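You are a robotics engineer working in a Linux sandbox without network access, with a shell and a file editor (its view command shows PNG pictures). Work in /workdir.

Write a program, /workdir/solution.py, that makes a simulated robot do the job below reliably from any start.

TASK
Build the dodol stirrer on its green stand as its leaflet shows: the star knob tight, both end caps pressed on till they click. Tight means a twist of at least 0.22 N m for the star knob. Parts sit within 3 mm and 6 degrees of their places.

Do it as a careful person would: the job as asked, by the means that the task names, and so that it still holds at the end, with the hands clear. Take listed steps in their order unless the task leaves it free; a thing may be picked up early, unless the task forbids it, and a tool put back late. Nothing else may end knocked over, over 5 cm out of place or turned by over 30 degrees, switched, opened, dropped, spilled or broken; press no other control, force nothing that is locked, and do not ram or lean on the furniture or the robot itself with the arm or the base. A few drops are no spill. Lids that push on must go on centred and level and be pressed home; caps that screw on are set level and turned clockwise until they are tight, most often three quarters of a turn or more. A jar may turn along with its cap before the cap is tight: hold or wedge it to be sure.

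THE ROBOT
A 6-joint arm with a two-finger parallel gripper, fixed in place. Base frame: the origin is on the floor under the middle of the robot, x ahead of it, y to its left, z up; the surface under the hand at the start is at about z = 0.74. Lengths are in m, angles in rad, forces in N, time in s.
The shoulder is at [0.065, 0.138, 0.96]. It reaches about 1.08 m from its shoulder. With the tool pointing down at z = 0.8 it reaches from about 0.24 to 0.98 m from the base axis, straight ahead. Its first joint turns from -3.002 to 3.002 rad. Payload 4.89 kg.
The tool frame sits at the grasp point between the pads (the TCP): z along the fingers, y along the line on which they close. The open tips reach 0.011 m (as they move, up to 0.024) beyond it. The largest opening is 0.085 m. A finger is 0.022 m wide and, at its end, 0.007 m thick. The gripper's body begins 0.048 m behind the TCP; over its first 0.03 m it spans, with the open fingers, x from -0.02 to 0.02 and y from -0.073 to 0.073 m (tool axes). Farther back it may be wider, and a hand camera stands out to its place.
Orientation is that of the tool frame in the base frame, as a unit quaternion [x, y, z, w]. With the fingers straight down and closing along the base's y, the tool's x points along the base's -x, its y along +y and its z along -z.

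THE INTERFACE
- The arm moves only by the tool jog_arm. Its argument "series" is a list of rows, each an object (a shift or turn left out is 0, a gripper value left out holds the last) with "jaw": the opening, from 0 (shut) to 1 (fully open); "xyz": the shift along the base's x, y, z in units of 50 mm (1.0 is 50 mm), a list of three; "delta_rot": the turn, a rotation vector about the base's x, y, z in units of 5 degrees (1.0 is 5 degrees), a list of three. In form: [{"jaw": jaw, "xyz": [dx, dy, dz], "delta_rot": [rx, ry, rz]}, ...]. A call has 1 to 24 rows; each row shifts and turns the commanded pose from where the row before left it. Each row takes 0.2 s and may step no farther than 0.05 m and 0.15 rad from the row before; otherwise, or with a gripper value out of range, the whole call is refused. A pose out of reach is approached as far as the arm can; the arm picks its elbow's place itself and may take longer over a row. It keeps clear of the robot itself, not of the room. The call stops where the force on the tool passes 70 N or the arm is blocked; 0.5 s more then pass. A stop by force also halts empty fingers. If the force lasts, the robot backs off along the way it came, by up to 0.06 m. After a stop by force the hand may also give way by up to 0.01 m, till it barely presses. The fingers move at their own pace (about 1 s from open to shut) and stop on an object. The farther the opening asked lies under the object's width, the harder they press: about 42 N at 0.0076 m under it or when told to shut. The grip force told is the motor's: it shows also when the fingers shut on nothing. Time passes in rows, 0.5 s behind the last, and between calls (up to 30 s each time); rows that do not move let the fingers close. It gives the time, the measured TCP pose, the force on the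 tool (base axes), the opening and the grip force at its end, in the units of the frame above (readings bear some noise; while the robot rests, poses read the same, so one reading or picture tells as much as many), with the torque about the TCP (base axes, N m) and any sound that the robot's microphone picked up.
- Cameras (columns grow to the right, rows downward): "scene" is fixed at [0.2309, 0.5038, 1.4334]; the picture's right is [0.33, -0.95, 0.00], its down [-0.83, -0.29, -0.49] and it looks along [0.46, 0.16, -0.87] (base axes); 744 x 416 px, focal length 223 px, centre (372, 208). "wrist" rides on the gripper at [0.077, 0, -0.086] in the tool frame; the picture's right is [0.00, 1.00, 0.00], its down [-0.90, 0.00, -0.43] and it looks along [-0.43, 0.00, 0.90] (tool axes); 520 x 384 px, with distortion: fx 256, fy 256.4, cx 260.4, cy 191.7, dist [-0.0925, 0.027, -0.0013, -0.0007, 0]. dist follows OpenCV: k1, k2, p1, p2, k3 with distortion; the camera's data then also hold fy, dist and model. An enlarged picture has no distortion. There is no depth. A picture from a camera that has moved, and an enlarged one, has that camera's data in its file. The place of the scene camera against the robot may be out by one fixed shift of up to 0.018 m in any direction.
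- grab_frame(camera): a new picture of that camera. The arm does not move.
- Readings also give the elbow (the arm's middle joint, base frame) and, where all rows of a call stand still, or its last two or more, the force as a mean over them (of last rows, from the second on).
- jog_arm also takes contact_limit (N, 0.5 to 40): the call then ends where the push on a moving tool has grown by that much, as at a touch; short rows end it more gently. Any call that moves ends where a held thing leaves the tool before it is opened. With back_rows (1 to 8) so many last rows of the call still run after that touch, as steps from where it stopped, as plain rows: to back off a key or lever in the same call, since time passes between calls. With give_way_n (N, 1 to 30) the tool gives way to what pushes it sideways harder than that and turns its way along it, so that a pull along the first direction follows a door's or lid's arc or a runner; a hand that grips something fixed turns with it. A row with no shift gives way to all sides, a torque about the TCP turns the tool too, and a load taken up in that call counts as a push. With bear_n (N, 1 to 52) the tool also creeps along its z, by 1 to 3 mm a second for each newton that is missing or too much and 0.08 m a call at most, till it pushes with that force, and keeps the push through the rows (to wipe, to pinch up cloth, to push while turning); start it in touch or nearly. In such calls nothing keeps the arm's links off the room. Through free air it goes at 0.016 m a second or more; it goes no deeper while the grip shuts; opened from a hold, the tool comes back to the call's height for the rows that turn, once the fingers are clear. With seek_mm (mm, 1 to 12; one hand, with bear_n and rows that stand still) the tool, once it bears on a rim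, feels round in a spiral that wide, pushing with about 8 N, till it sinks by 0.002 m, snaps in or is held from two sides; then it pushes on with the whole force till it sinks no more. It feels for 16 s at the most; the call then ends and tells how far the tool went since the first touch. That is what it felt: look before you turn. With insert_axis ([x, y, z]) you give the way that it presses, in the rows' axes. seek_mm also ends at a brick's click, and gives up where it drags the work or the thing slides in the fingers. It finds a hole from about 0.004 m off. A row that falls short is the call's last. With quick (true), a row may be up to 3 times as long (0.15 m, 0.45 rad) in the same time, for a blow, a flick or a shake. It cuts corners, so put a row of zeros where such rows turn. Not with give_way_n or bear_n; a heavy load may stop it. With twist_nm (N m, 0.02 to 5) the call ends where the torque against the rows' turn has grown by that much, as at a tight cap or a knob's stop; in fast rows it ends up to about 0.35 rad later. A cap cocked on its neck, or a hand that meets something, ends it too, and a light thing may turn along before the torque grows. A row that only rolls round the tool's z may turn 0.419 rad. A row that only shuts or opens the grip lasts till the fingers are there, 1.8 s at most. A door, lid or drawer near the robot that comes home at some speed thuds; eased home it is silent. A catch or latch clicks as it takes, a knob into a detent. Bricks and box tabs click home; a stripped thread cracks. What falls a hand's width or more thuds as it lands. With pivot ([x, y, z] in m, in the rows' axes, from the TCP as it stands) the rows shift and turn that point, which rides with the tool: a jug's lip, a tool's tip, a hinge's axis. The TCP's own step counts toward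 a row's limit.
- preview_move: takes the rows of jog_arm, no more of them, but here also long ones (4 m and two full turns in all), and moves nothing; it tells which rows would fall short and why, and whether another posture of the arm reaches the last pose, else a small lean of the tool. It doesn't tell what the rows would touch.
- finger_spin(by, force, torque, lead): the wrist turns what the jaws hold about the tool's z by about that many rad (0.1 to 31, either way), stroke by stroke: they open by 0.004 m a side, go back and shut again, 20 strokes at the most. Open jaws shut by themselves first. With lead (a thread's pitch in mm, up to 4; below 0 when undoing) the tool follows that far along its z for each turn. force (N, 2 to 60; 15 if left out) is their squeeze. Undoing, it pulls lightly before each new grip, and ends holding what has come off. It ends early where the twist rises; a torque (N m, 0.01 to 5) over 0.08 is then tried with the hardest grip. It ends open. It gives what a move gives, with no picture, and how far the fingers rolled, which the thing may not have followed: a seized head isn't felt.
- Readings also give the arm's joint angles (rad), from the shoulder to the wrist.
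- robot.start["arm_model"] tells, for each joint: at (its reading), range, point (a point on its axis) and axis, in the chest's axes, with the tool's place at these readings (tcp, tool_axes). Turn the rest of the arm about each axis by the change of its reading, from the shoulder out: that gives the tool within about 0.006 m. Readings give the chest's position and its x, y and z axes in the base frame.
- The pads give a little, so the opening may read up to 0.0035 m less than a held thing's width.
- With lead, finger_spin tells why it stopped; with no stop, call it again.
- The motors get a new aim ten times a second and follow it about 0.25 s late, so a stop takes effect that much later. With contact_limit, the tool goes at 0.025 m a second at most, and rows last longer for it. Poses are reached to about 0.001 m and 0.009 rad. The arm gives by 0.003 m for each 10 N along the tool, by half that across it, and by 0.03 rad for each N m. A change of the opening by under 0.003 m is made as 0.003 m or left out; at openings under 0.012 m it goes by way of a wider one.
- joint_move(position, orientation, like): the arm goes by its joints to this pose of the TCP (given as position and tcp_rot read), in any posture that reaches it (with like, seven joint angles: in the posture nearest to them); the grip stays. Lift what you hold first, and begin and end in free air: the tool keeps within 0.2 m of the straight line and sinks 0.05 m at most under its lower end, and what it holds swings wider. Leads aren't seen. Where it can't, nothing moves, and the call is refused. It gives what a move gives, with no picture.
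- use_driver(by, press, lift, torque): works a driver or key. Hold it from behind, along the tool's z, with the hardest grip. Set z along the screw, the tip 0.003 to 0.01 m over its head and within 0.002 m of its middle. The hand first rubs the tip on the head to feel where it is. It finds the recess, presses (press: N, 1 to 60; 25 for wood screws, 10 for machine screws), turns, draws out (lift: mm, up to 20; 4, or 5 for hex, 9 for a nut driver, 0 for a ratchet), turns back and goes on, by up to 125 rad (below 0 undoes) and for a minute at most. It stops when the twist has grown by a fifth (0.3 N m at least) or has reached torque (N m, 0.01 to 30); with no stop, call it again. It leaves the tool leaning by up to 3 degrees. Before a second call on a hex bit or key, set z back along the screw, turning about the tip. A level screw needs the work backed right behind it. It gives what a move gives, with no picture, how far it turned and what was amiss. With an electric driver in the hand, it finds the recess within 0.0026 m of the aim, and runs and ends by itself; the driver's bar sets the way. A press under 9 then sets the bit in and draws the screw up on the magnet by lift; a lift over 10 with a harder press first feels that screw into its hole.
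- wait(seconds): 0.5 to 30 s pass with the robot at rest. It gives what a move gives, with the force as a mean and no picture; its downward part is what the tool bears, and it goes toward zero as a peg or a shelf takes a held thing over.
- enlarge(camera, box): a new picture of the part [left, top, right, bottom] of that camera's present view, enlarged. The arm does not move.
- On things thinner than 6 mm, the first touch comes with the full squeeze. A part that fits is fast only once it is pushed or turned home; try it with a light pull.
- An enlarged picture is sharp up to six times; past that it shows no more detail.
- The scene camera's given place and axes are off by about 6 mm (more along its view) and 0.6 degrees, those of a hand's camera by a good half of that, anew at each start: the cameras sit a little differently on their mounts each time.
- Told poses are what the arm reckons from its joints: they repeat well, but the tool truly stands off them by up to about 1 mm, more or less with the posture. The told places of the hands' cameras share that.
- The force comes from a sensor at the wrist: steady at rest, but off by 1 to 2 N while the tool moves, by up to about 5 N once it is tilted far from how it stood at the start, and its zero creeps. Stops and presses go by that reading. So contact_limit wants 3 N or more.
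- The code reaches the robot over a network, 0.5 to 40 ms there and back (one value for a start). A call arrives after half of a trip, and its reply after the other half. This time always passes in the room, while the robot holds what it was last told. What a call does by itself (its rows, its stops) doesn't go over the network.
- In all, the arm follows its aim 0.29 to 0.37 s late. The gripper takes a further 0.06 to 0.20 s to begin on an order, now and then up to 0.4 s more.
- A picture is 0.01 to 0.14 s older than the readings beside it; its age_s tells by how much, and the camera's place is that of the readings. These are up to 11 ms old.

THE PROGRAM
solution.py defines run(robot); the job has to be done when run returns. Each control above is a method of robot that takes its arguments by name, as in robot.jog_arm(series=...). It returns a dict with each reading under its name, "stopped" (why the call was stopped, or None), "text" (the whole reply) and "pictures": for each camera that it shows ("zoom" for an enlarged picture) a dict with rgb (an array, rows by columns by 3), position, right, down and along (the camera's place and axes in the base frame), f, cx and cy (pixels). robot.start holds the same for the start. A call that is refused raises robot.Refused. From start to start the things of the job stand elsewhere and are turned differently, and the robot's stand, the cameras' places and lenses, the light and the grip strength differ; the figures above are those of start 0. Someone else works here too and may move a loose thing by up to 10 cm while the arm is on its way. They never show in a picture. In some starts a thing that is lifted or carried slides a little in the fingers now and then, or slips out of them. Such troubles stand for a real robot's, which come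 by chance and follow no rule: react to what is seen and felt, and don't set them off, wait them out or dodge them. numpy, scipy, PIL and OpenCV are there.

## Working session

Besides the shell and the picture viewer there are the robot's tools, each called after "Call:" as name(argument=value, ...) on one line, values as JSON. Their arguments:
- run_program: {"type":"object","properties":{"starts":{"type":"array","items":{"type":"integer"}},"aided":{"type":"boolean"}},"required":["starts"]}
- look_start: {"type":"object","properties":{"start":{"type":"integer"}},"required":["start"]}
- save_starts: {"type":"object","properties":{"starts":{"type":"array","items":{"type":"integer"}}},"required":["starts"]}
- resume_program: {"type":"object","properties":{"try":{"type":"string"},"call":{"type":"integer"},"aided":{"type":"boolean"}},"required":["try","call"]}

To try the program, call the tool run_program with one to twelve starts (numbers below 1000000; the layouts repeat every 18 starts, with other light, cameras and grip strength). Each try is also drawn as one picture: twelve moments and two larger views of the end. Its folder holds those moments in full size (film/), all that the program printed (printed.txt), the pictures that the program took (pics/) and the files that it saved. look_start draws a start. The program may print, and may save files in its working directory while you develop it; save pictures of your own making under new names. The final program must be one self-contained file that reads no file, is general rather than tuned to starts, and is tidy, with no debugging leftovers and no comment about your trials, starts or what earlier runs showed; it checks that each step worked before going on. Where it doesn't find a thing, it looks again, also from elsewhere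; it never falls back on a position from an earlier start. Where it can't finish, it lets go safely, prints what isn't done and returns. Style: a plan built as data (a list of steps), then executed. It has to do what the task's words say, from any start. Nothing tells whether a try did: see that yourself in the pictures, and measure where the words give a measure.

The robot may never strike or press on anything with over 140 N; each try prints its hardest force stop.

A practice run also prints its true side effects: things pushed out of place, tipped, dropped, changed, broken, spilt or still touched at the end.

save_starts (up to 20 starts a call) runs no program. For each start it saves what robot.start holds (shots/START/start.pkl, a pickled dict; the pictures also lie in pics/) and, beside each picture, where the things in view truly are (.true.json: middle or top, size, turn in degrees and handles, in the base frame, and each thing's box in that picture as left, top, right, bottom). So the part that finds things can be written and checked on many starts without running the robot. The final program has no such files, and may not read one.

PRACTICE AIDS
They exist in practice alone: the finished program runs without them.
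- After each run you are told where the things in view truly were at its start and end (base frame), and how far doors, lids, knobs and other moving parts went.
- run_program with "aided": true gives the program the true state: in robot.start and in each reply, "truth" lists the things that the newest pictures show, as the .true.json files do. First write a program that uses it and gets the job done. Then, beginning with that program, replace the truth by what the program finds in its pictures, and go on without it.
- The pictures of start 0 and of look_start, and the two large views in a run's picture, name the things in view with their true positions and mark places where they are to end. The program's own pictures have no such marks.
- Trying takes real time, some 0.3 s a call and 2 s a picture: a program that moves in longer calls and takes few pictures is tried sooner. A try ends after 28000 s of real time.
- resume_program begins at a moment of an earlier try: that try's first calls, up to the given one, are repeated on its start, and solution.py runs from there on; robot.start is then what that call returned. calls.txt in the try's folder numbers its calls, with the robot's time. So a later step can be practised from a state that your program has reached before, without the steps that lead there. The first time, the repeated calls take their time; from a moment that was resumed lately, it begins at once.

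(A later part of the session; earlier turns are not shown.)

```bash
cd /workdir/dev; cat p9_work.py
```

```text
from p8_survey import *  # DEV


# ---------------------------------------------------------------- the plan

@dataclasses.dataclass
class Step:
    """One part to fit. Lengths are in mm, angles in degrees from the line that leads from the ring to the post."""
    kind: Kind
    parent: Kind            # what it goes on
    seat: tuple             # its origin in the parent's frame
    entry: float            # how far above its seat it first meets something
    heading: float = 0.0
    follows: tuple = None   # (kind, ratio): it has to turn that much with another part
    finish: str = None      # what makes it fast
    thing: Thing = None


def leaflet_plan():
    return [
        Step(PAN, STAND, (0, 0, 10), 13),
        Step(SHAFT, PAN, (0, 0, 4.5), 30),
        *(Step(PADDLE, SHAFT, tuple(SLOT_X * bearing(a * DEG) + 0.2 * EZ), 49, a, (SHAFT, 1)) for a in (0, 120, -120)),
        Step(ARM, STAND, (0, 0, 104), 27),
        Step(KNOB, STAND, (STUD_X, 0, 117), 14, finish='screw'),
        Step(BUSH, SHAFT, (0, 0, 89.5), 57),
        Step(LARGE, SHAFT, (0, 0, 113.5), 33, 0, (SHAFT, 1)),
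        Step(SMALL, ARM, (AXLE_X, 0, 24), 69, 15, (LARGE, -28 / 12)),
        Step(CRANK, SMALL, (0, 0, 44.2), 24, -75, (SMALL, 1)),
        Step(YELLOW, SHAFT, (0, 0, 136.2), 11, finish='press'),
        Step(BLUE, ARM, (AXLE_X, 0, 82.2), 11, finish='press'),
    ]


# ---------------------------------------------------------------- doing the work

KNOB_TORQUE = 0.32
# How far a pose may be off in turn about and shift along three axes: the tool's for a held thing, else the base's.
AS_TAKEN = np.array([0.006, 0.01, 0.006, 0.002, 0.0005, 0.0002])
SLIDING = np.array([0.01, 0.08, 0.01, 0.003, 0.0005, 0.003])
ON_SEAT = np.array([1e-6, 1e-6, 0.04, 0.001, 0.001, 1e-6])
SEATED = np.array([0.015, 0.015, 0.06, 0.0005, 0.0005, 0.003])


class Worker:
    def __init__(self, robot, plan):
        self.driver = Driver(robot)
        self.lookout = Lookout(self.driver)
        self.plan = plan
        self.held = self.grip = None

    @property
    def room(self):
        return self.lookout.room

    # ---- where things go

    def step_of(self, kind):
        return next(step for step in self.plan if step.kind is kind)

    def parent_of(self, step):
        return self.room.stand if step.parent is STAND else self.step_of(step.parent).thing

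    def seat(self, step):
        """The pose that a step's part is to have, given the parts that are in place."""
        zero = heading(self.room.frame)
        parent = self.room.stand.T if step.parent is STAND else self.pose_of(self.step_of(step.parent))
        turn = step.heading * DEG
        if step.follows:
            leader = self.step_of(step.follows[0])
            turn += step.follows[1] * wrap(heading(self.pose_of(leader)) - zero - leader.heading * DEG)
        return spin(zero + turn, apply(parent, np.array(step.seat) * MM))

    def pose_of(self, step):
        return step.thing.T if step.thing else self.seat(step)

    def to_come(self):
        """The parts that are still to be fitted, as they will stand."""
        return [Thing(step.kind, self.seat(step)) for step in self.plan if not step.thing]

    def stages(self, thing, space):
        """Makers of the places at which a thing may be put down on its way: upright, then lying."""
        kind, room = thing.kind, self.room
        spots = functools.cache(lambda: free_spots(self.lookout.space([thing], self.to_come()), room, kind.shape.radius, 2))

        def upright():
            if kind is not PADDLE:
                return resting_places(kind, space, spots(), False)
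            return [Place(kind, T, space, 0.05 * drop, drop * MM, entry=49 * MM) for T in room.holders() for drop in (0, 8)
                    if space.ground(apply(T, np.outer([-0.015, 0, 0.015], EX))).max() < TABLE_Z + 12 * MM]

        return [upright] if kind in (PAN, LARGE, ARM) else [upright, lambda: resting_places(kind, space, spots(), True)]

    def next_hop(self, thing, step, toll, without=()):
        """How to take a thing towards its seat, or with no step to anywhere out of the way: (cost, number of the grip, place)."""
        space = self.lookout.space([thing, *without])
        start, stages = Place(thing.kind, thing.T, space), self.stages(thing, space)
        if step is None:
            return way_to(start, stages[0](), stages[1:], toll)
        goal = Place(step.kind, self.seat(step), space, slant_cost=500 if step.finish == 'screw' else 2, entry=step.entry * MM)
        goal.step = step
        return way_to(start, [goal], stages, toll)

    def in_the_way(self):
        """The loose things that lie where the stirrer will stand, or so near that they could hardly be taken later."""
        pan = self.to_come()[:1]
        footprint, found = Space(self.room, pan), []
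        for thing in [thing for thing in self.room.things if thing.loose and thing.kind is not PAN]:
            points = apply(thing.T, thing.kind.shape.cloud()) * [1, 1, 0] + (TABLE_Z + 12 * MM) * EZ
            if np.linalg.norm(points - self.room.frame[:3, 3], axis=1).min() < 0.2:
                now = ease(thing, self.lookout.space([thing]))
                if footprint.gap(points) < 7 or ease(thing, self.lookout.space([thing], pan)) > now + 2:
                    found.append((now, thing))
        return [thing for _, thing in sorted(found, key=lambda entry: entry[0])]

    # ---- taking and carrying

    def load(self):
        return None if self.held is None else apply(self.grip, self.held.kind.shape.cloud(max(4 * MM, self.held.kind.shape.radius / 14)))

    def above(self, tool, space, least, opening):
        """The first pose over a tool pose at which the hand and its load are well clear of everything."""
        best = -np.inf, None
        for rise in least + np.arange(0, 0.2, 0.02):
            T = moved(tool, rise * EZ)
            q = self.driver.arm.joints(T, 0.0)
            if q is not None:
                gap = min(space.hand_gap(T, opening, 12), space.arm_gap(q), 12 if self.held is None else space.gap(apply(T, self.load()), 12))
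                best = max(best, (gap, T), key=lambda option: option[0])
                if gap >= 12:
                    break
        if best[1] is None:
            raise Trouble('out of reach')
        return best[1]

    def go_over(self, tool, least, opening=None):
        space = self.lookout.space([self.held])
        T = self.above(tool, space, least, self.driver.width if opening is None else opening)
        if not self.driver.travel(T, space, self.load(), opening):
            raise Trouble('no free way')

    def withdraw(self):
        """Raises the hand till it, and what it holds, is in free air."""
        tool = self.driver.tool
        T = self.above(tool, self.lookout.space([self.held]), 0.06, self.driver.width)
        start = moved(tool, 20 * MM * (EZ if self.held else way_out(tool)))
        T = moved(T, (start[:3, 3] - tool[:3, 3]) * [1, 1, 0])
        stopped = self.driver.follow(self.driver.line(tool, start, 7 * MM) + self.driver.line(start, T, 20 * MM))
        if stopped:
            raise Trouble(stopped)

    def pick(self, thing, choose):
        """Takes a thing with the grip that `choose` gives; returns the place that the grip was chosen for."""
        driver, kind = self.driver, thing.kind
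        for _ in range(3):
            planned = thing.T
            cost, number, place = choose()
            if number is None:
                raise Blocked(thing)
            grip = grips(kind)[number]
            twin = inv(planned) @ Place(kind, planned, place.space).hold(number)[1]
            note('pick', kind.name, cost, 'w', grip.width / MM, 'slant', grip.slant / DEG, 'to', place.T, place.step is not None)  # LOG
            tool = planned @ twin @ grip.T
            self.go_over(tool, 0.08, jaw_room(place.space, tool, grip.width)[1])
            self.lookout.observe(thing)
            tool = nearest_twin(kind, thing.T, planned) @ twin @ grip.T
            if apart(kind, thing.T, planned) < 2.5 * MM and strain(place.space, tool, grip.width) < np.inf:
                break
        else:
            raise Trouble(f'no steady view of the {kind.name}')
        top = apply(thing.T, kind.shape.corners)[:, 2].max() if kind not in (PAN, ARM, CRANK) else 0
        rise = max(top - apply(tool, Hand.at(grip.width).extremes)[:, 2].min() + 8 * MM, 30 * MM)
        driver.straight(moved(tool, rise * way_out(tool)), 25 * MM)
        self.lookout.observe(thing)
        if apart(kind, thing.T, planned) > 5 * MM:
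            raise Trouble(f'the {kind.name} has moved')
        thing.T = nearest_twin(kind, thing.T, planned) @ twin
        tool = thing.T @ grip.T
        driver.straight(moved(tool, rise * way_out(tool)))
        stopped = driver.straight(tool, 5 * MM, contact_limit=8)
        short = (driver.tool[:3, 3] - tool[:3, 3]) @ way_out(tool)
        note('down', bool(stopped), (driver.tool[:3, 3] - tool[:3, 3]) / MM)  # LOG
        if stopped:
            driver.straight(moved(driver.tool, (1.2 * MM if short < 3 * MM else rise) * way_out(tool)))
            if short >= 3 * MM:
                raise Trouble(f'the fingers met something at the {kind.name}')
        driver.set_jaws(0.0)
        note('shut', driver.width / MM, driver.reply['grip_force'], reading=True)  # LOG
        if abs(driver.width - grip.width + MM) > 3.5 * MM:
            self.let_go(grip.width, place.space)
            raise Trouble(f'a bad grip on the {kind.name}')
        self.held, self.width = thing, driver.width
        self.grip = moved(inv(grip.T), (inv(driver.tool) @ tool)[:3, 3] * [1, 0, 1])
        thing.fitted, thing.level, thing.views = False, False, []
        self.withdraw()
        return place

    def let_go(self, width, space):
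        self.driver.set_jaws(jaw_room(space, moved(self.driver.tool, 2 * MM * EZ), width)[1])
        self.held = None
        self.withdraw()

    def check_hold(self, also=()):
        """Looks at the held thing, and at more points, and finds how it sits in the fingers now. Gives the picture."""
        driver, thing = self.driver, self.held
        kind = thing.kind
        if driver.width < self.width - 5 * MM:
            raise Slipped(f'the {kind.name} slipped out of the fingers')
        view = self.lookout.glance([*apply(driver.tool @ self.grip, kind.shape.corners), *also], 6 * MM)
        tool, expected = view.tool, view.tool @ self.grip
        others = self.room.faces_near(apply(expected, kind.shape.middle), kind.shape.radius, [thing])
        T, support = refine(kind, expected, [view], [1.5, 1, 0.6, 0.45], AS_TAKEN, others, frame=tool)
        guesses = [moved(turned(expected, turn * DEG * tool[:3, 1], tool[:3, 3]), -slide * MM * way_out(tool))
                   for turn in (0, 7, -7, 15, -15) for slide in (0, 4, 8)]
        slid, better = best_fit(kind, guesses, [view], [3, 2, 1.2, 0.7, 0.45], SLIDING, others, tool)
        note('hold', kind.name, support, motion(tool, expected, T), 'or', better, motion(tool, expected, slid), driver.width / MM, view=view, show=[(kind, T), (kind, slid)], truth=(kind, T))  # LOG
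        thing.T = slid if better > support + 0.1 else T
        self.grip = inv(tool) @ thing.T
        if max(support, better) < 0.25:
            raise Trouble(f'the {kind.name} does not sit right in the fingers')
        return view

    # ---- putting down and fitting

    def put(self, place):
        """Brings the held thing to a place and lets it go there."""
        thing, step = self.held, place.step
        self.check_hold()
        lifted = lambda T: moved(T, (place.drop + MM) * EZ) @ inv(self.grip)
        twin = inv(place.T) @ min(twins(thing.kind, place.T), key=lambda T: strain(place.space, lifted(T), self.width))
        parent = self.parent_of(step) if step else self.room.one(BOARD) if place.entry else self.room.stand
        from_parent = inv(parent.T) @ place.T
        goal = lambda: (self.seat(step) if step else parent.T @ from_parent) @ twin
        self.go_over(goal() @ inv(self.grip), place.entry + 0.035)
        for attempt in range(3):
            self.line_up(goal, place.entry, parent)
            short = self.lower(goal(), place.drop)
            if not place.entry or step and step.finish:
                break
            if attempt and short > place.entry - 4 * MM:
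                short = self.seek(goal(), place.drop)
            if short < place.entry - 4 * MM:
                short = self.work_in(goal(), place.drop, short)
                break
            self.carry(moved(self.driver.tool @ self.grip, 20 * MM * EZ), 10 * MM)
        if short > (place.entry - 4 * MM if place.entry else 5 * MM) and not (step and step.finish):
            raise Trouble(f'the {thing.kind.name} does not go into its place')
        if step and step.finish:
            getattr(self, step.finish)(goal())
        thing.T = goal() @ inv(twin)
        self.let_go(self.width, place.space)
        if step:
            self.verify(step, thing)
        else:
            self.lookout.observe(thing)

    def carry(self, T, step, **options):
        """Moves the held thing straight to a pose."""
        return self.driver.straight(T @ inv(self.grip), step, **options)

    def line_up(self, goal, entry, parent):
        """Brings the held thing just over its goal, looking at it and at what it goes on along the way."""
        for rise in (0.02, 0.004):
            mouth = apply(goal(), self.held.kind.shape.corners * [1, 1, 0]) + entry * EZ
            view = self.check_hold([*mouth, *(mouth - 0.02 * EZ)] if entry else ())
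            if entry:
                self.locate(parent, view)
            if self.carry(moved(goal(), (entry + rise) * EZ), 10 * MM, **({'contact_limit': 10} if rise < 0.01 else {})):
                break

    def locate(self, thing, view):
        """Fits the place and heading of a thing that stands at a known height to a picture."""
        others = self.room.faces_round(thing)
        T, support = refine(thing.kind, thing.T, [view], [1.5, 1, 0.6, 0.45], ON_SEAT, others)
        if thing.kind in (SHAFT, SMALL):
            guesses = [thing.T @ spin(turn * DEG) for turn in (0, 3, -3, 6, -6, 10, -10, 14, -14)]
            spun, better = best_fit(thing.kind, guesses, [view], [2, 1.2, 0.7, 0.45], ON_SEAT, others)
            T, support = (spun, better) if better > support + 0.08 else (T, support)
        note('parent', thing.kind.name, support, motion(thing.T, thing.T, T), view=view, show=[(thing.kind, T)] + ([(self.held.kind, self.held.T)] if self.held else []), truth=(thing.kind, T))  # LOG
        if support > 0.3:
            thing.T = T

    def height_over(self, T):
        return (self.driver.tool @ self.grip)[2, 3] - T[2, 3]

    def lower(self, T, drop):
        """Lowers the held thing till it stands on something; gives the height that it is short by."""
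        stopped = self.carry(moved(T, (drop - 2 * MM) * EZ), 3 * MM, contact_limit=8)
        note('lower', bool(stopped), ((self.driver.tool @ self.grip)[:3, 3] - T[:3, 3]) / MM, reading=True)  # LOG
        return self.height_over(T) - drop

    def seek(self, T, drop):
        """Feels for the opening that the held thing has missed."""
        self.driver.follow([self.driver.tool] * 2, bear_n=12, seek_mm=3, insert_axis=[0, 0, -1])
        note('seek', self.driver.reply['stopped'], ((self.driver.tool @ self.grip)[:3, 3] - T[:3, 3]) / MM, reading=True)  # LOG
        return self.height_over(T) - drop

    def work_in(self, T, drop, short):
        """Bears on the held thing, turning it to and fro, till it is down on its seat."""
        driver = self.driver
        for push, sway in ((8, 3), (8, 8), (20, 4), (35, 2)):
            if short < 1.5 * MM:
                break
            sway *= DEG * (0.3 if self.held.kind in (PADDLE, ARM) else 1)
            turns = sway * np.sin(np.linspace(0, 2 * np.pi, 17)[1:])
            driver.follow([turned(driver.tool, turn * EZ, T[:3, 3]) for turn in turns], bear_n=push, insert_axis=[0, 0, -1])
            short = self.height_over(T) - drop
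            note('work', push, driver.reply['stopped'], ((driver.tool @ self.grip)[:3, 3] - T[:3, 3]) / MM, reading=True)  # LOG
        return short

    def screw(self, T):
        driver = self.driver
        for _ in range(4):
            driver.reply = driver.robot.finger_spin(by=25, force=25, torque=KNOB_TORQUE, lead=1.25)
            note('spin', self.height_over(T) / MM, driver.reply['stopped'], reading=True)  # LOG
            if driver.reply['stopped']:
                break

    def press(self, T):
        driver = self.driver
        for push in (15, 30, 48):
            driver.follow([driver.tool] * 8, bear_n=push, insert_axis=[0, 0, -1])
            note('press', push, self.height_over(T) / MM, driver.reply['stopped'], reading=True)  # LOG
            if 'click' in driver.reply['text']:
                break

    def verify(self, step, thing):
        """Looks whether a part that was let go sits in its place; only then does it count as fitted."""
        kind, others = thing.kind, self.room.faces_round(thing)
        view = self.lookout.glance(apply(thing.T, kind.shape.corners))
        turns = (0, 4, -4, 8, -8, 13, -13) if kind.fold else (0,)
        turns = range(0, 60, 10) if kind is KNOB else turns
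        guesses = [moved(thing.T @ spin(turn * DEG), rise * MM * EZ) for rise in (0, 4, 9) for turn in turns]
        T, support = best_fit(kind, guesses, [view], [2.5, 1.5, 0.9, 0.55], SEATED, others)
        high, turn = T[2, 3] - thing.T[2, 3], wrap(heading(T) - heading(thing.T))
        note('verify', kind.name, support, motion(thing.T, thing.T, T), view=view, show=[(kind, T)], truth=(kind, T))  # LOG
        if support < 0.3 or high > 2.5 * MM or tilt(T) > 4 * DEG:
            thing.T, thing.sure = T, False
            raise Trouble(f'the {kind.name} does not sit right')
        thing.T = thing.T @ spin(turn if kind.fold else 0)
        step.thing, thing.fitted = thing, True
        self.locate(thing, view)

    # ---- the steps

    def move(self, thing, step, depth=0):
        """Takes a thing to its seat, changing grip as often as need be; with no step, only out of the way."""
        for hops in range(5):
            try:
                place = self.pick(thing, lambda: self.next_hop(thing, step, 2 + 2 * hops))
            except Blocked:
                self.make_room(thing, step, depth)
                continue
            self.put(place)
            if step is None or step.thing:
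                return
        raise Trouble(f'the {thing.kind.name} does not get to its place')

    def make_room(self, thing, step, depth):
        """Moves away a loose neighbour that keeps the hand from a thing."""
        near = [other for other in self.room.things if other.loose and other is not thing]
        near.sort(key=lambda other: np.linalg.norm(other.middle - thing.middle) - other.kind.shape.radius)
        for count in (1, 2, 3) if depth < 2 else ():
            for others in itertools.combinations(near[:4], count):
                if self.next_hop(thing, step, 2, others)[1] is not None:
                    return self.move(others[0], None, depth + 1)
        raise Trouble(f'no way to take the {thing.kind.name}')

    def do(self, step):
        for _ in range(12 if step.kind is PAN else 0):
            things = self.in_the_way()
            if not things:
                break
            self.move(things[0], None)
        things = [thing for thing in self.room.all(step.kind) if thing.loose]
        if not things:
            raise Lost(f'the {step.kind.name} is not to be found')
        self.move(min(things, key=lambda thing: ease(thing, self.lookout.space([thing])) + 3 * tilt(thing.T)), step)

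    def set_down(self):
        """Lowers whatever is in the fingers onto a free spot of the table, by feel, and lets go."""
        driver, thing = self.driver, self.held
        space = self.lookout.space([thing])
        for spot in free_spots(self.lookout.space([thing], self.to_come()), self.room, thing.kind.shape.radius + 0.03, 3):
            points = apply(driver.tool, np.r_[self.load(), Hand.at(self.width).extremes])
            way = spot - apply(driver.tool @ self.grip, thing.kind.shape.middle)
            tool = moved(driver.tool, np.r_[way[:2], TABLE_Z - points[:, 2].min()])
            if driver.arm.joints(tool) is not None and space.arm_gap(driver.arm.joints(tool)) > 4:
                self.go_over(tool, 0.05)
                driver.straight(moved(tool, -2 * MM * EZ), 4 * MM, contact_limit=6)
                break
        thing.T = driver.tool @ self.grip
        self.let_go(self.width, space)

    def free_hand(self, trouble):
        """Gets the hand empty and into free air."""
        thing = self.held
        try:
            if thing and not isinstance(trouble, Slipped):
                self.withdraw()
                self.set_down()
        except Slipped:
            pass
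        if thing:
            thing.sure, self.held = False, None
        self.withdraw()


class Blocked(Trouble):
    """There is no room for the hand at a thing."""


def run(robot):
    plan = leaflet_plan()
    worker = Worker(robot, plan)
    begin(worker)  # LOG
    try:
        worker.lookout.first_look()
        for step in plan:
            for attempts_left in range(4, -1, -1):
                try:
                    worker.do(step)
                    break
                except Trouble as trouble:
                    note('TROUBLE', step.kind.name, trouble)  # LOG
                    worker.free_hand(trouble)
                    if not attempts_left:
                        raise
                    worker.lookout.take_stock()
    except Trouble as trouble:
        print(f'Stopped: {trouble}. Not done:', ', '.join(step.kind.name for step in plan if not step.thing))
    finish(worker)  # LOG
```

```bash
cd /workdir/dev; cat p1_geometry.py p2_parts.py
```

```text
"""Builds the dodol stirrer on its green stand, following the leaflet."""
import dataclasses
import functools
import itertools

import cv2
import numpy as np
from scipy.spatial import ConvexHull
from scipy.spatial.transform import Rotation

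MM = 1e-3
DEG = np.pi / 180
EX, EY, EZ = np.eye(3)


# ---------------------------------------------------------------- rigid motions

def unit(v):
    v = np.asarray(v, float)
    return v / (np.linalg.norm(v, axis=-1, keepdims=True) + 1e-12)


def rot(vector):
    return Rotation.from_rotvec(np.array(vector, float)).as_matrix()


def rotvec(R):
    return Rotation.from_matrix(R[:3, :3]).as_rotvec()


def pose(R=None, p=(0, 0, 0)):
    T = np.eye(4)
    if R is not None:
        T[:3, :3] = R
    T[:3, 3] = p
    return T


def shift(x=0.0, y=0.0, z=0.0):
    return pose(None, (x, y, z))


def spin(angle, p=(0, 0, 0)):
    """A turn about z, placed at p."""
    c, s = np.cos(angle), np.sin(angle)
    return pose(np.array([[c, -s, 0], [s, c, 0], [0, 0, 1]]), p)


def inv(T):
    return pose(T[:3, :3].T, -T[:3, :3].T @ T[:3, 3])


def apply(T, points):
    return np.asarray(points) @ T[:3, :3].T + T[:3, 3]


def moved(T, by):
    return pose(T[:3, :3], T[:3, 3] + by)


def turned(T, vector, about):
    """T turned by a rotation vector about a point."""
    R = rot(vector)
    return pose(R, about - R @ about) @ T


def between(A, B, s):
    turn = rotvec(B[:3, :3] @ A[:3, :3].T)
    return pose(rot(s * turn) @ A[:3, :3], (1 - s) * A[:3, 3] + s * B[:3, 3])


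def heading(T):
    return np.arctan2(T[1, 0] - T[0, 1], T[0, 0] + T[1, 1])


def tilt(T):
    return np.arccos(np.clip(T[2, 2], -1, 1))


def wrap(angle, period=2 * np.pi):
    return (angle + period / 2) % period - period / 2


def angle_between(A, B):
    return np.linalg.norm(rotvec(B[:3, :3] @ A[:3, :3].T))


def swing(a, b):
    """The shortest rotation vector that takes direction a to direction b."""
    axis = np.cross(a, b)
    sine = np.linalg.norm(axis)
    return unit(axis if sine > 1e-7 else np.cross(a, np.eye(3)[np.argmin(np.abs(a))])) * np.arctan2(sine, np.dot(a, b))


def bearing(angle):
    return np.array([np.cos(angle), np.sin(angle), 0.0])


def sphere(count):
    """Directions spread evenly."""
    k = np.arange(count) + 0.5
    z = 1 - 2 * k / count
    return np.c_[np.sqrt(1 - z * z) * np.cos(2.39996 * k), np.sqrt(1 - z * z) * np.sin(2.39996 * k), z]


# ---------------------------------------------------------------- solids (sizes in mm)

def circle(r, n=24):
    a = 2 * np.pi * np.arange(n) / n
    return r * np.c_[np.cos(a), np.sin(a)]


def rectangle(x, y):
    return np.array([[1, -1], [1, 1], [-1, 1], [-1, -1]]) * [x / 2, y / 2]


class Solid:
    """A skin through rings (outline, z), given from the underside round the outside to the top."""

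    def __init__(self, rings, at=None, seen=True, crease=28 * DEG):
        grid = MM * np.array([np.c_[ring, np.full(len(ring), z)] for ring, z in rings])
        if at is not None:
            grid = apply(pose(at[:3, :3], at[:3, 3] * MM), grid)
        a, b = grid[:-1], np.roll(grid[:-1], -1, 1)
        d, c = grid[1:], np.roll(grid[1:], -1, 1)
        normal = unit(1e6 * np.cross(c - a, d - b))
        faces = np.concatenate([np.stack([a, b, c], 2), np.stack([a, c, d], 2)]).reshape(-1, 3, 3)
        area = np.linalg.norm(np.cross(faces[:, 1] - faces[:, 0], faces[:, 2] - faces[:, 0]), axis=1)
        self.faces = faces[area > 1e-12]
        edges = [np.stack([a, d, np.roll(normal, 1, 1), normal], 2).reshape(-1, 4, 3),
                 np.stack([a[1:], b[1:], normal[:-1], normal[1:]], 2).reshape(-1, 4, 3)]
        if np.allclose(grid[0], grid[-1]):
            edges.append(np.stack([a[0], b[0], normal[-1], normal[0]], 1))
        edges = np.concatenate(edges)
        bend = np.einsum('ij,ij->i', edges[:, 2], edges[:, 3])
        keep = (bend < 0.99995) & (np.linalg.norm(edges[:, 1] - edges[:, 0], axis=1) > 1e-6) & seen
        self.edges, self.creased = edges[keep], bend[keep] < np.cos(crease)


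def loft(rings, **options):
    """A closed solid through the rings."""
    first, last = rings[0], rings[-1]
    return Solid([(0 * first[0], first[1]), *rings, (0 * last[0], last[1])], **options)


def prism(outline, z0, z1, **options):
    return loft([(outline, z0), (outline, z1)], **options)


def lathe(profile, n=24, **options):
    return Solid([(circle(r, n), z) for r, z in profile], **options)


def tube(inner, outer, z0, z1, **options):
    return Solid([(inner, z0), (outer, z0), (outer, z1), (inner, z1), (inner, z0)], **options)


def block(x, y, z0, z1, radius=0.0, **options):
    """A box, with its edges rounded by the radius."""
    if not radius:
        return prism(rectangle(x, y), z0, z1, **options)
    corners = np.repeat(rectangle(x - 2 * radius, y - 2 * radius), 3, axis=0)
    angles = np.repeat(np.arange(4) - 1, 3) * np.pi / 2 + np.tile(np.arange(3), 4) * np.pi / 4
    out = radius * np.c_[np.cos(angles), np.sin(angles)]
    cut = 0.293 * radius
    return loft([(corners + 0.02 * out, z0), (corners + 0.707 * out, z0 + cut), (corners + out, z0 + radius),
                 (corners + out, z1 - radius), (corners + 0.707 * out, z1 - cut), (corners + 0.02 * out, z1)],
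                crease=40 * DEG, **options)


def rod(start, end, r, **options):
    way = np.subtract(end, start)
    at = pose(rot(swing(EZ, unit(way))), start)
    return lathe([(0, 0), (r, 0), (r, np.linalg.norm(way)), (0, np.linalg.norm(way))], 12, at=at,
                 crease=np.pi, **options)


def mouth(outline, z, at=None):
    """The rim of a hole in a face that looks up: an edge to be seen, with no body."""
    rim = Solid([(1.01 * outline, z), (outline, z), (outline, z - 0.01)], at=at)
    rim.faces = rim.faces[:0]
    flat = np.linalg.norm(rim.edges[:, 1] - rim.edges[:, 0], axis=1) > 2e-5
    rim.edges, rim.creased = rim.edges[flat], rim.creased[flat]
    rim.edges[:, 3] = rim.edges[:, 2]
    return rim


class Shape:
    """Solids joined to one body: faces that hide things, edges to be seen and points to keep clear of."""

    def __init__(self, *solids, centred=False):
        self.faces = np.concatenate([s.faces for s in solids])
        self.edges = np.concatenate([s.edges for s in solids])
        self.creased = np.concatenate([s.creased for s in solids])
        self.corners = np.unique(self.faces.reshape(-1, 3).round(6), axis=0)
        low, high = self.corners.min(0), self.corners.max(0)
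        self.middle = (low + high) / 2 * (EZ if centred else 1)
        self.radius = np.linalg.norm(self.corners - self.middle, axis=1).max()
        self._clouds = {}

    def scatter(self, count):
        """Points spread over the surface by area."""
        a, b, c = self.faces.transpose(1, 0, 2)
        area = np.cumsum(np.linalg.norm(np.cross(b - a, c - a), axis=1))
        k = np.searchsorted(area, (np.arange(count) + 0.5) / count * area[-1])
        shares = np.random.default_rng(0).dirichlet([1.5] * 3, count)
        return np.einsum('ij,ijk->ik', shares, self.faces[k])

    def cloud(self, spacing=2.5 * MM):
        """Points that cover the surface."""
        if spacing not in self._clouds:
            points = []
            for a, b, c in self.faces:
                n = int(max(np.linalg.norm(b - a), np.linalg.norm(c - a), np.linalg.norm(c - b)) / (0.7 * spacing)) + 1
                i, j = np.triu_indices(n + 1)
                points.append(a + np.outer(i / n, b - a) + np.outer(1 - j / n, c - a))
            points = np.concatenate(points)
            points = points[np.argsort(-np.linalg.norm(points - self.middle, axis=1))]
            _, first = np.unique(np.floor(points / spacing).astype(int), axis=0, return_index=True)
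            self._clouds[spacing] = points[first]
        return self._clouds[spacing]
from p1_geometry import *  # DEV


# ---------------------------------------------------------------- the things of the job (sizes in mm)
# Every frame has its origin on the underside, on the axis about which the thing is fitted, and z up.

TABLE_Z = 0.74
AXLE_X, STUD_X, DOWEL_X = 60.8, 142.0, 170.0
SLOT_X = 48.2
HOLDERS = [shift(-85 * MM, y * MM, 10 * MM) for y in (140, 95, 50)]


class Kind:
    """A type of thing: its shape, the colour of its painted solids and how often it repeats about z (0: round)."""

    def __init__(self, name, colour, fold, painted, bare=(), weight_at=None):
        self.name, self.colour, self.fold = name, colour, fold
        self.shape = Shape(*painted, *bare, centred=fold != 1)
        self.spots = Shape(*painted).scatter(160)
        self.weight_at = np.array(weight_at) * MM if weight_at else self.shape.middle * EZ


def cogs(count, root, waist, tip, widths):
    flank = np.c_[[root, waist, tip], np.array(widths) / 2]
    tooth = np.r_[flank * [1, -1], flank[::-1]]
    return np.concatenate([tooth @ spin(2 * np.pi * k / count)[:2, :2].T for k in range(count)])


def star(r):
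    return (r + 1.6 * np.cos(np.pi * np.arange(36) / 3))[:, None] * circle(1, 36)


def make_stand():
    bolts = [prism(circle(7.5, 6), 10, 15, at=shift(45 + x, y), seen=False) for x, y in rectangle(262, 172)]
    return Kind('stand', 'green', 1, [
        block(290, 200, 0, 10, 2.5, at=shift(45)),
        lathe([(92.1, 10), (92.1, 21.8), (83.7, 21.8), (80.7, 18.7), (80.7, 10)], 48),
        block(56, 44, 7, 104, 2.5, at=shift(154))], [
        lathe([(4, 104), (4, 129.3), (3, 130.5), (0, 130.5)], at=shift(STUD_X)),
        lathe([(3.8, 104), (3.8, 115.2), (2.4, 117.2), (0, 117.2)], at=shift(DOWEL_X)), *bolts])


def make_board():
    holders = [tube(rectangle(45, 8), rectangle(54.6, 17.6), 8, 58, at=shift(*H[:2, 3] / MM)) for H in HOLDERS]
    peg = lathe([(4.8, 8), (4.8, 32), (3, 34), (0, 34)], 12, at=shift(40, 95))
    return Kind('parts board', 'wood', 1, [block(250, 360, 0, 8)], [*holders, peg])


def make_leaflet():
    lean = pose(rot([-29.5 * DEG, 0, 0]))
    return Kind('leaflet', 'white', 1, [block(424, 2, 0, 304, at=lean)], [block(424, 45, 0, 264, at=shift(0, 173))])


def make_pan():
    bends = [(-28, 99, 63), (-23.5, 131, 62), (23.5, 131, 62), (28, 99, 63)]
    handles = [rod(np.multiply(a, side), np.multiply(b, side), 3.5)
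               for side in ([1, 1, 1], [1, -1, 1]) for a, b in zip(bends, bends[1:])]
    bowl = lathe([(0, 0), (78, 0), (79.8, 2), (79.8, 7), (104.1, 72), (101.1, 72), (76.1, 4.5), (0, 4.5)], 48, crease=50 * DEG)
    return Kind('pan', 'grey', 2, [bowl], [lathe([(5, 4.5), (5, 31.5), (2.8, 33.7), (0, 33.7)]), *handles])


def shaft_top():
    return [loft([(rectangle(8.4, 8.4), 114), (rectangle(8.4, 8.4), 134.5), (rectangle(6.5, 6.5), 136.2)]),
            lathe([(2.9, 136.2), (2.9, 145), (1.9, 146), (0, 146)], 16)]


def make_shaft():
    solids = [lathe([(5.3, 30), (5.3, 2), (7.3, 0), (11, 0), (11, 48.2), (6, 48.2), (6, 84.2), (15, 84.2), (15, 88.2),
                     (6, 88.2), (6, 114), (0, 114)], 16), *shaft_top()]
    for k in range(3):
        spoke, rim = spin(k * 120 * DEG), rectangle(54.3, 18.3)
        solids += [Solid([(rectangle(44, 7.5), 42.2), (rim, 42.2), (rim, 48.2), (rectangle(46.2, 10), 48.2),
                          (rectangle(44, 7.5), 42.2)], at=spoke @ shift(SLOT_X)),
                   block(12, 12, 42.2, 48.2, at=spoke @ shift(15))]
    return Kind('paddle shaft', 'mirror', 3, solids, weight_at=(0, 0, 55))


def make_paddle():
    blade = loft([(rectangle(38, 2), 0), (rectangle(42, 6), 5), (rectangle(42, 6), 48)], crease=15 * DEG)
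    return Kind('paddle', 'brown', 2, [blade, block(50, 16, 48, 64, 1.5)], weight_at=(0, 0, 41))


def make_arm():
    return Kind('gear arm', 'green', 1, [
        block(206, 44, 0, 13, at=shift(79)), lathe([(9.8, 13), (9.8, 24), (0, 24)], at=shift(AXLE_X))], [
        mouth(circle(11), 13), mouth(circle(4.15), 13, at=shift(STUD_X)), mouth(circle(4.15), 13, at=shift(DOWEL_X)),
        lathe([(4, 24), (4, 82), (2.9, 83), (2.9, 91), (1.9, 92), (0, 92)], 16, at=shift(AXLE_X))], weight_at=(78, 0, 9))


def make_knob():
    head = loft([(star(18.3), 14.5), (star(18.3), 24.2), (star(17.5), 26.2), (star(15.5), 27)], crease=50 * DEG)
    return Kind('star knob', 'black', 6, [lathe([(4.4, 12), (4.4, 0), (10, 0), (10, 14.5)]), head], weight_at=(0, 0, 17))


def make_bush():
    profile = [(6.3, 1.3), (7.5, 0), (9, 0), (10.5, 1.5), (10.5, 13), (16, 13), (16, 23), (6.3, 23), (6.3, 1.3)]
    return Kind('brass bush', 'yellow', 0, [lathe(profile)], weight_at=(0, 0, 14.5))


def make_large_gear():
    return Kind('large gear', 'white', 4, [
        prism(cogs(28, 38.2, 42, 44.6, (4.8, 3.8, 1.5)), 0, 8.2), lathe([(38.4, 8.2), (38.4, 10), (0, 10)], 48),
        tube(rectangle(8.8, 8.8), rectangle(26.9, 26.9), 10, 22)], weight_at=(0, 0, 6))


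def make_small_gear():
    return Kind('small gear', 'red', 4, [
        prism(cogs(12, 14.2, 18, 20.7, (3.85, 3.8, 1.45)), 1.5, 10), lathe([(5.5, 1.5), (5.5, 0), (14.2, 0), (14.2, 1.5)]),
        lathe([(12, 10), (12, 44.2), (0, 44.2)]), block(14.1, 14.1, 44.2, 58)], [mouth(circle(4.5), 58)], weight_at=(0, 0, 21))


def make_crank():
    grip = lathe([(7.4, 7.5), (9.2, 19), (10.4, 35.5), (9.1, 46.3), (6.8, 48), (0, 48)], 16, at=shift(54.2), crease=80 * DEG)
    return Kind('crank', 'brown', 1, [grip], [
        tube(rectangle(14.5, 14.5), rectangle(26.9, 26.9), 0, 13.6), block(52, 17.8, 0, 7.5, 1.5, at=shift(38))], weight_at=(27, 0, 9))


def make_cap(colour):
    profile = [(0, 10), (3, 10), (3, 1.2), (4.2, 0), (8.9, 0), (9, 13), (7.5, 16), (0, 16)]
    return Kind(colour + ' end cap', colour, 0, [lathe(profile, crease=35 * DEG)])


STAND, BOARD, LEAFLET, PAN, SHAFT, PADDLE = make_stand(), make_board(), make_leaflet(), make_pan(), make_shaft(), make_paddle()
ARM, KNOB, BUSH, LARGE, SMALL, CRANK = make_arm(), make_knob(), make_bush(), make_large_gear(), make_small_gear(), make_crank()
YELLOW, BLUE = make_cap('yellow'), make_cap('blue')
SQUARE = Kind('square of the shaft', 'mirror', 4, shaft_top())


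# ---------------------------------------------------------------- the hand and the arm

FULL_OPENING = 85 * MM
CAMERA = pose(np.array([[0, 1, 0], [-0.9027, 0, -0.4303], [-0.4303, 0, 0.9027]]).T, (0.077, 0, -0.086))


def tip_reach(opening):
    """How far the fingertips stand beyond the TCP: they swing on links."""
    return np.sqrt((57.1 * MM) ** 2 - (opening / 2 - 5.1 * MM) ** 2) - 32 * MM


class Hand:
    """The gripper at one opening as boxes (pose, half sizes) in the tool frame."""
    _made = {}

    @classmethod
    def at(cls, opening):
        key = round(opening / MM)
        if key not in cls._made:
            cls._made[key] = cls(key)
        return cls._made[key]

    def __init__(self, opening):
        h, tip = opening / 2, tip_reach(opening * MM) / MM
        elbow = np.interp(opening, [0, 45, 85], [53, 59, 61]), np.interp(opening, [0, 45, 85], [-62, -75, -86])
        knuckle, heel = (h + 7.6, tip - 45.5), (h + 25.5, tip - 50.5)
        pad = self._box((-11, 11), (h, h + 7), (tip - 37.5, tip))
        finger = [self._box((-8, 8), (h + 6, h + 13.5), (tip - 41, tip - 6)), self._link(knuckle, heel, 6.5, 15),
                  self._link(heel, elbow, 7, 15), self._link((12.7, -77.5), knuckle, 6, 19.5), self._link((30, -84), elbow, 7, 7)]
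        body = [self._box((-18, 18), (-23, 23), (-70, -48)), self._box((-18, 18), (-41, 41), (-101, -66)),
                self._box((-56, -30), (-28, 28), (-120, -82)), self._box((36, 72), (-7, 7), (-126, -102)),
                (pose(CAMERA[:3, :3], (81, 0, -99)), np.full(3, 13.5))]
        body += [(spin(k * 45 * DEG, (0, 0, -160)), np.array([39, 17, 60])) for k in range(4)]
        mirror = spin(np.pi)
        self.pads = self._scaled([pad, (mirror @ pad[0], pad[1])])
        self.fingers = self._scaled(finger + [(mirror @ T, half) for T, half in finger])
        self.body = self._scaled(body)
        self.boxes = self.pads + self.fingers + self.body
        self.tip = tip * MM
        self._into = np.concatenate([inv(T)[:3] for T, _ in self.boxes], dtype=np.float32)
        self._halves = np.concatenate([half for _, half in self.boxes], dtype=np.float32)[:, None]
        self.tip_points = self._skin(self.pads + [self.fingers[0], self.fingers[5]], 3.7 * MM, tip * MM - 24 * MM)
        self.back_points = np.r_[self._skin(self.pads + self.fingers, 9 * MM, -1, tip * MM - 22 * MM), self._skin(self.body, 14 * MM, -1)]
        self.extremes = np.r_[self._skin(self.pads, 20 * MM, tip * MM - MM), self._skin(self.fingers[2::5] + self.body[2:5], 1, -1)]
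        self.faces = np.concatenate([apply(T, block(*2 * (half[:2] / MM + 0.7), -half[2] / MM - 0.7, half[2] / MM + 0.7).faces)
                                     for T, half in self.pads + self.fingers + self.body[:2]])

    @staticmethod
    def _box(*spans):
        return pose(None, np.mean(spans, 1)), np.ptp(spans, axis=1) / 2

    @staticmethod
    def _link(a, b, radius, half_width):
        way = np.subtract(b, a)
        turn = rot([np.arctan2(way[1], way[0]), 0, 0])
        return pose(turn, (0, *np.add(a, b) / 2)), np.array([half_width, np.hypot(*way) / 2 + 0.8 * radius, radius])

    @staticmethod
    def _scaled(boxes):
        return [(pose(T[:3, :3], T[:3, 3] * MM), half * MM) for T, half in boxes]

    @staticmethod
    def _skin(boxes, spacing, z_from, z_to=1.0):
        points = []
        for T, half in boxes:
            grid = np.stack(np.meshgrid(*(np.linspace(-s, s, int(2 * s / spacing) + 2) for s in half)), -1).reshape(-1, 3)
            points.append(apply(T, grid[(np.abs(grid) > half - 1e-9).any(1)]))
        points = np.concatenate(points)
        return points[(points[:, 2] >= z_from) & (points[:, 2] <= z_to)]

    def touches(self, points, margin):
        """Whether one of the points, given in the tool frame, lies within a margin of the hand."""
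        near = points[points[:, 2] < self.tip + margin].T.astype(np.float32)
        inside = np.abs(self._into[:, :3] @ near + self._into[:, 3:]) < self._halves + np.float32(margin)
        return (inside[0::3] & inside[1::3] & inside[2::3]).any()


class Arm:
    """Kinematics of the arm in its elbow-up posture; the lengths come from the robot's own model."""

    def __init__(self, start):
        model = start['arm_model']
        points, axes = np.array(model['point']), np.array(model['axis'])
        self.limits = np.delete(np.array(model['range']), 2, 0)
        self.base = points[0] + start['chest position']
        flat = lambda v: np.linalg.norm(v - (v @ axes[1]) * axes[1])
        self.upper, self.fore = flat(points[3] - points[1]), flat(points[4] - points[3])
        self.side = (points[5] - points[0]) @ axes[1]
        self.wrist = -(points[6] - points[5]) @ axes[5]
        self.tool = (np.array(model['tcp']) - points[5]) @ axes[6]

    def joints(self, T, margin=0.06):
        """Joint angles for a tool pose, or None if it is out of easy reach."""
        axis = T[:3, 2]
        centre = T[:3, 3] - self.tool * axis - self.base
        radius = np.hypot(centre[0], centre[1])
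        if radius < 0.22:
            return None
        q1 = np.arctan2(centre[1], centre[0]) - np.arcsin(self.side / radius)
        out, side = bearing(q1), bearing(q1 + np.pi / 2)
        if abs(axis @ side) > 0.94:
            return None
        link = unit(np.cross(axis, side))
        end = centre - self.wrist * link
        x, z = end @ out, end[2]
        cosine = (x * x + z * z - self.upper ** 2 - self.fore ** 2) / (2 * self.upper * self.fore)
        if not -0.85 < cosine < np.cos(0.1 + 2 * margin):
            return None
        q3 = np.arccos(cosine)
        q2 = np.arctan2(x, z) - np.arctan2(self.fore * np.sin(q3), self.upper + self.fore * cosine)
        q4 = q2 + q3 - np.arctan2(-link[2], link @ out)
        q = np.array([q1, q2, q3, q4, np.arccos(axis @ side), np.arctan2(np.cross(T[:3, 0], link) @ axis, -link @ T[:3, 0])])
        within = (q > self.limits[:, 0] + margin).all() and (q < self.limits[:, 1] - margin).all()
        return q if within and q4 > -0.5 else None

    def chain(self, q):
        out, side = bearing(q[0]), bearing(q[0] + np.pi / 2)
        lean = lambda a: np.sin(a) * out + np.cos(a) * EZ
        elbow = self.base + self.upper * lean(q[1])
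        end = elbow + self.fore * lean(q[1] + q[2])
        link = lean(q[1] + q[2] - q[3] + np.pi / 2)
        axis = np.cos(q[4]) * side - np.sin(q[4]) * np.cross(link, side)
        return side, elbow, end, link, axis

    def tool_pose(self, q):
        side, _, end, link, axis = self.chain(q)
        x = -np.cos(q[5]) * link - np.sin(q[5]) * np.cross(axis, link)
        return pose(np.array([x, np.cross(axis, x), axis]).T, end + self.side * side + self.wrist * link + self.tool * axis)

    def balls(self, q):
        """Centres and radii of balls that wrap the links."""
        side, elbow, end, link, axis = self.chain(q)
        corner = end + self.side * side
        centre = corner + self.wrist * link
        runs = [(self.base + 0.138 * side, elbow + 0.138 * side, 0.056, 6), (elbow + 0.14 * side, elbow + 0.01 * side, 0.062, 3),
                (elbow + 0.007 * side, end + 0.007 * side, 0.043, 9), (end - 0.018 * side, corner, 0.043, 4),
                (corner - 0.015 * link, centre + 0.01 * link, 0.043, 4), (centre - 0.025 * axis, centre + 0.09 * axis, 0.043, 4)]
        return (np.concatenate([np.linspace(a, b, n) for a, b, _, n in runs]),
                np.concatenate([np.full(n, r) for _, _, r, n in runs]))

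    def faces(self, q, opening):
        """Faces that stand for the arm and the hand where they hide things from a camera."""
        ball = lathe([(0, -1), (0.85, -0.7), (1.15, 0), (0.85, 0.7), (0, 1)], 6).faces / MM
        hand = [apply(self.tool_pose(q) @ T, block(*2 * half[:2] / MM, -half[2] / MM, half[2] / MM).faces) for T, half in Hand.at(opening).boxes]
        return np.concatenate(hand + [centre + radius * ball for centre, radius in zip(*self.balls(q))])
```

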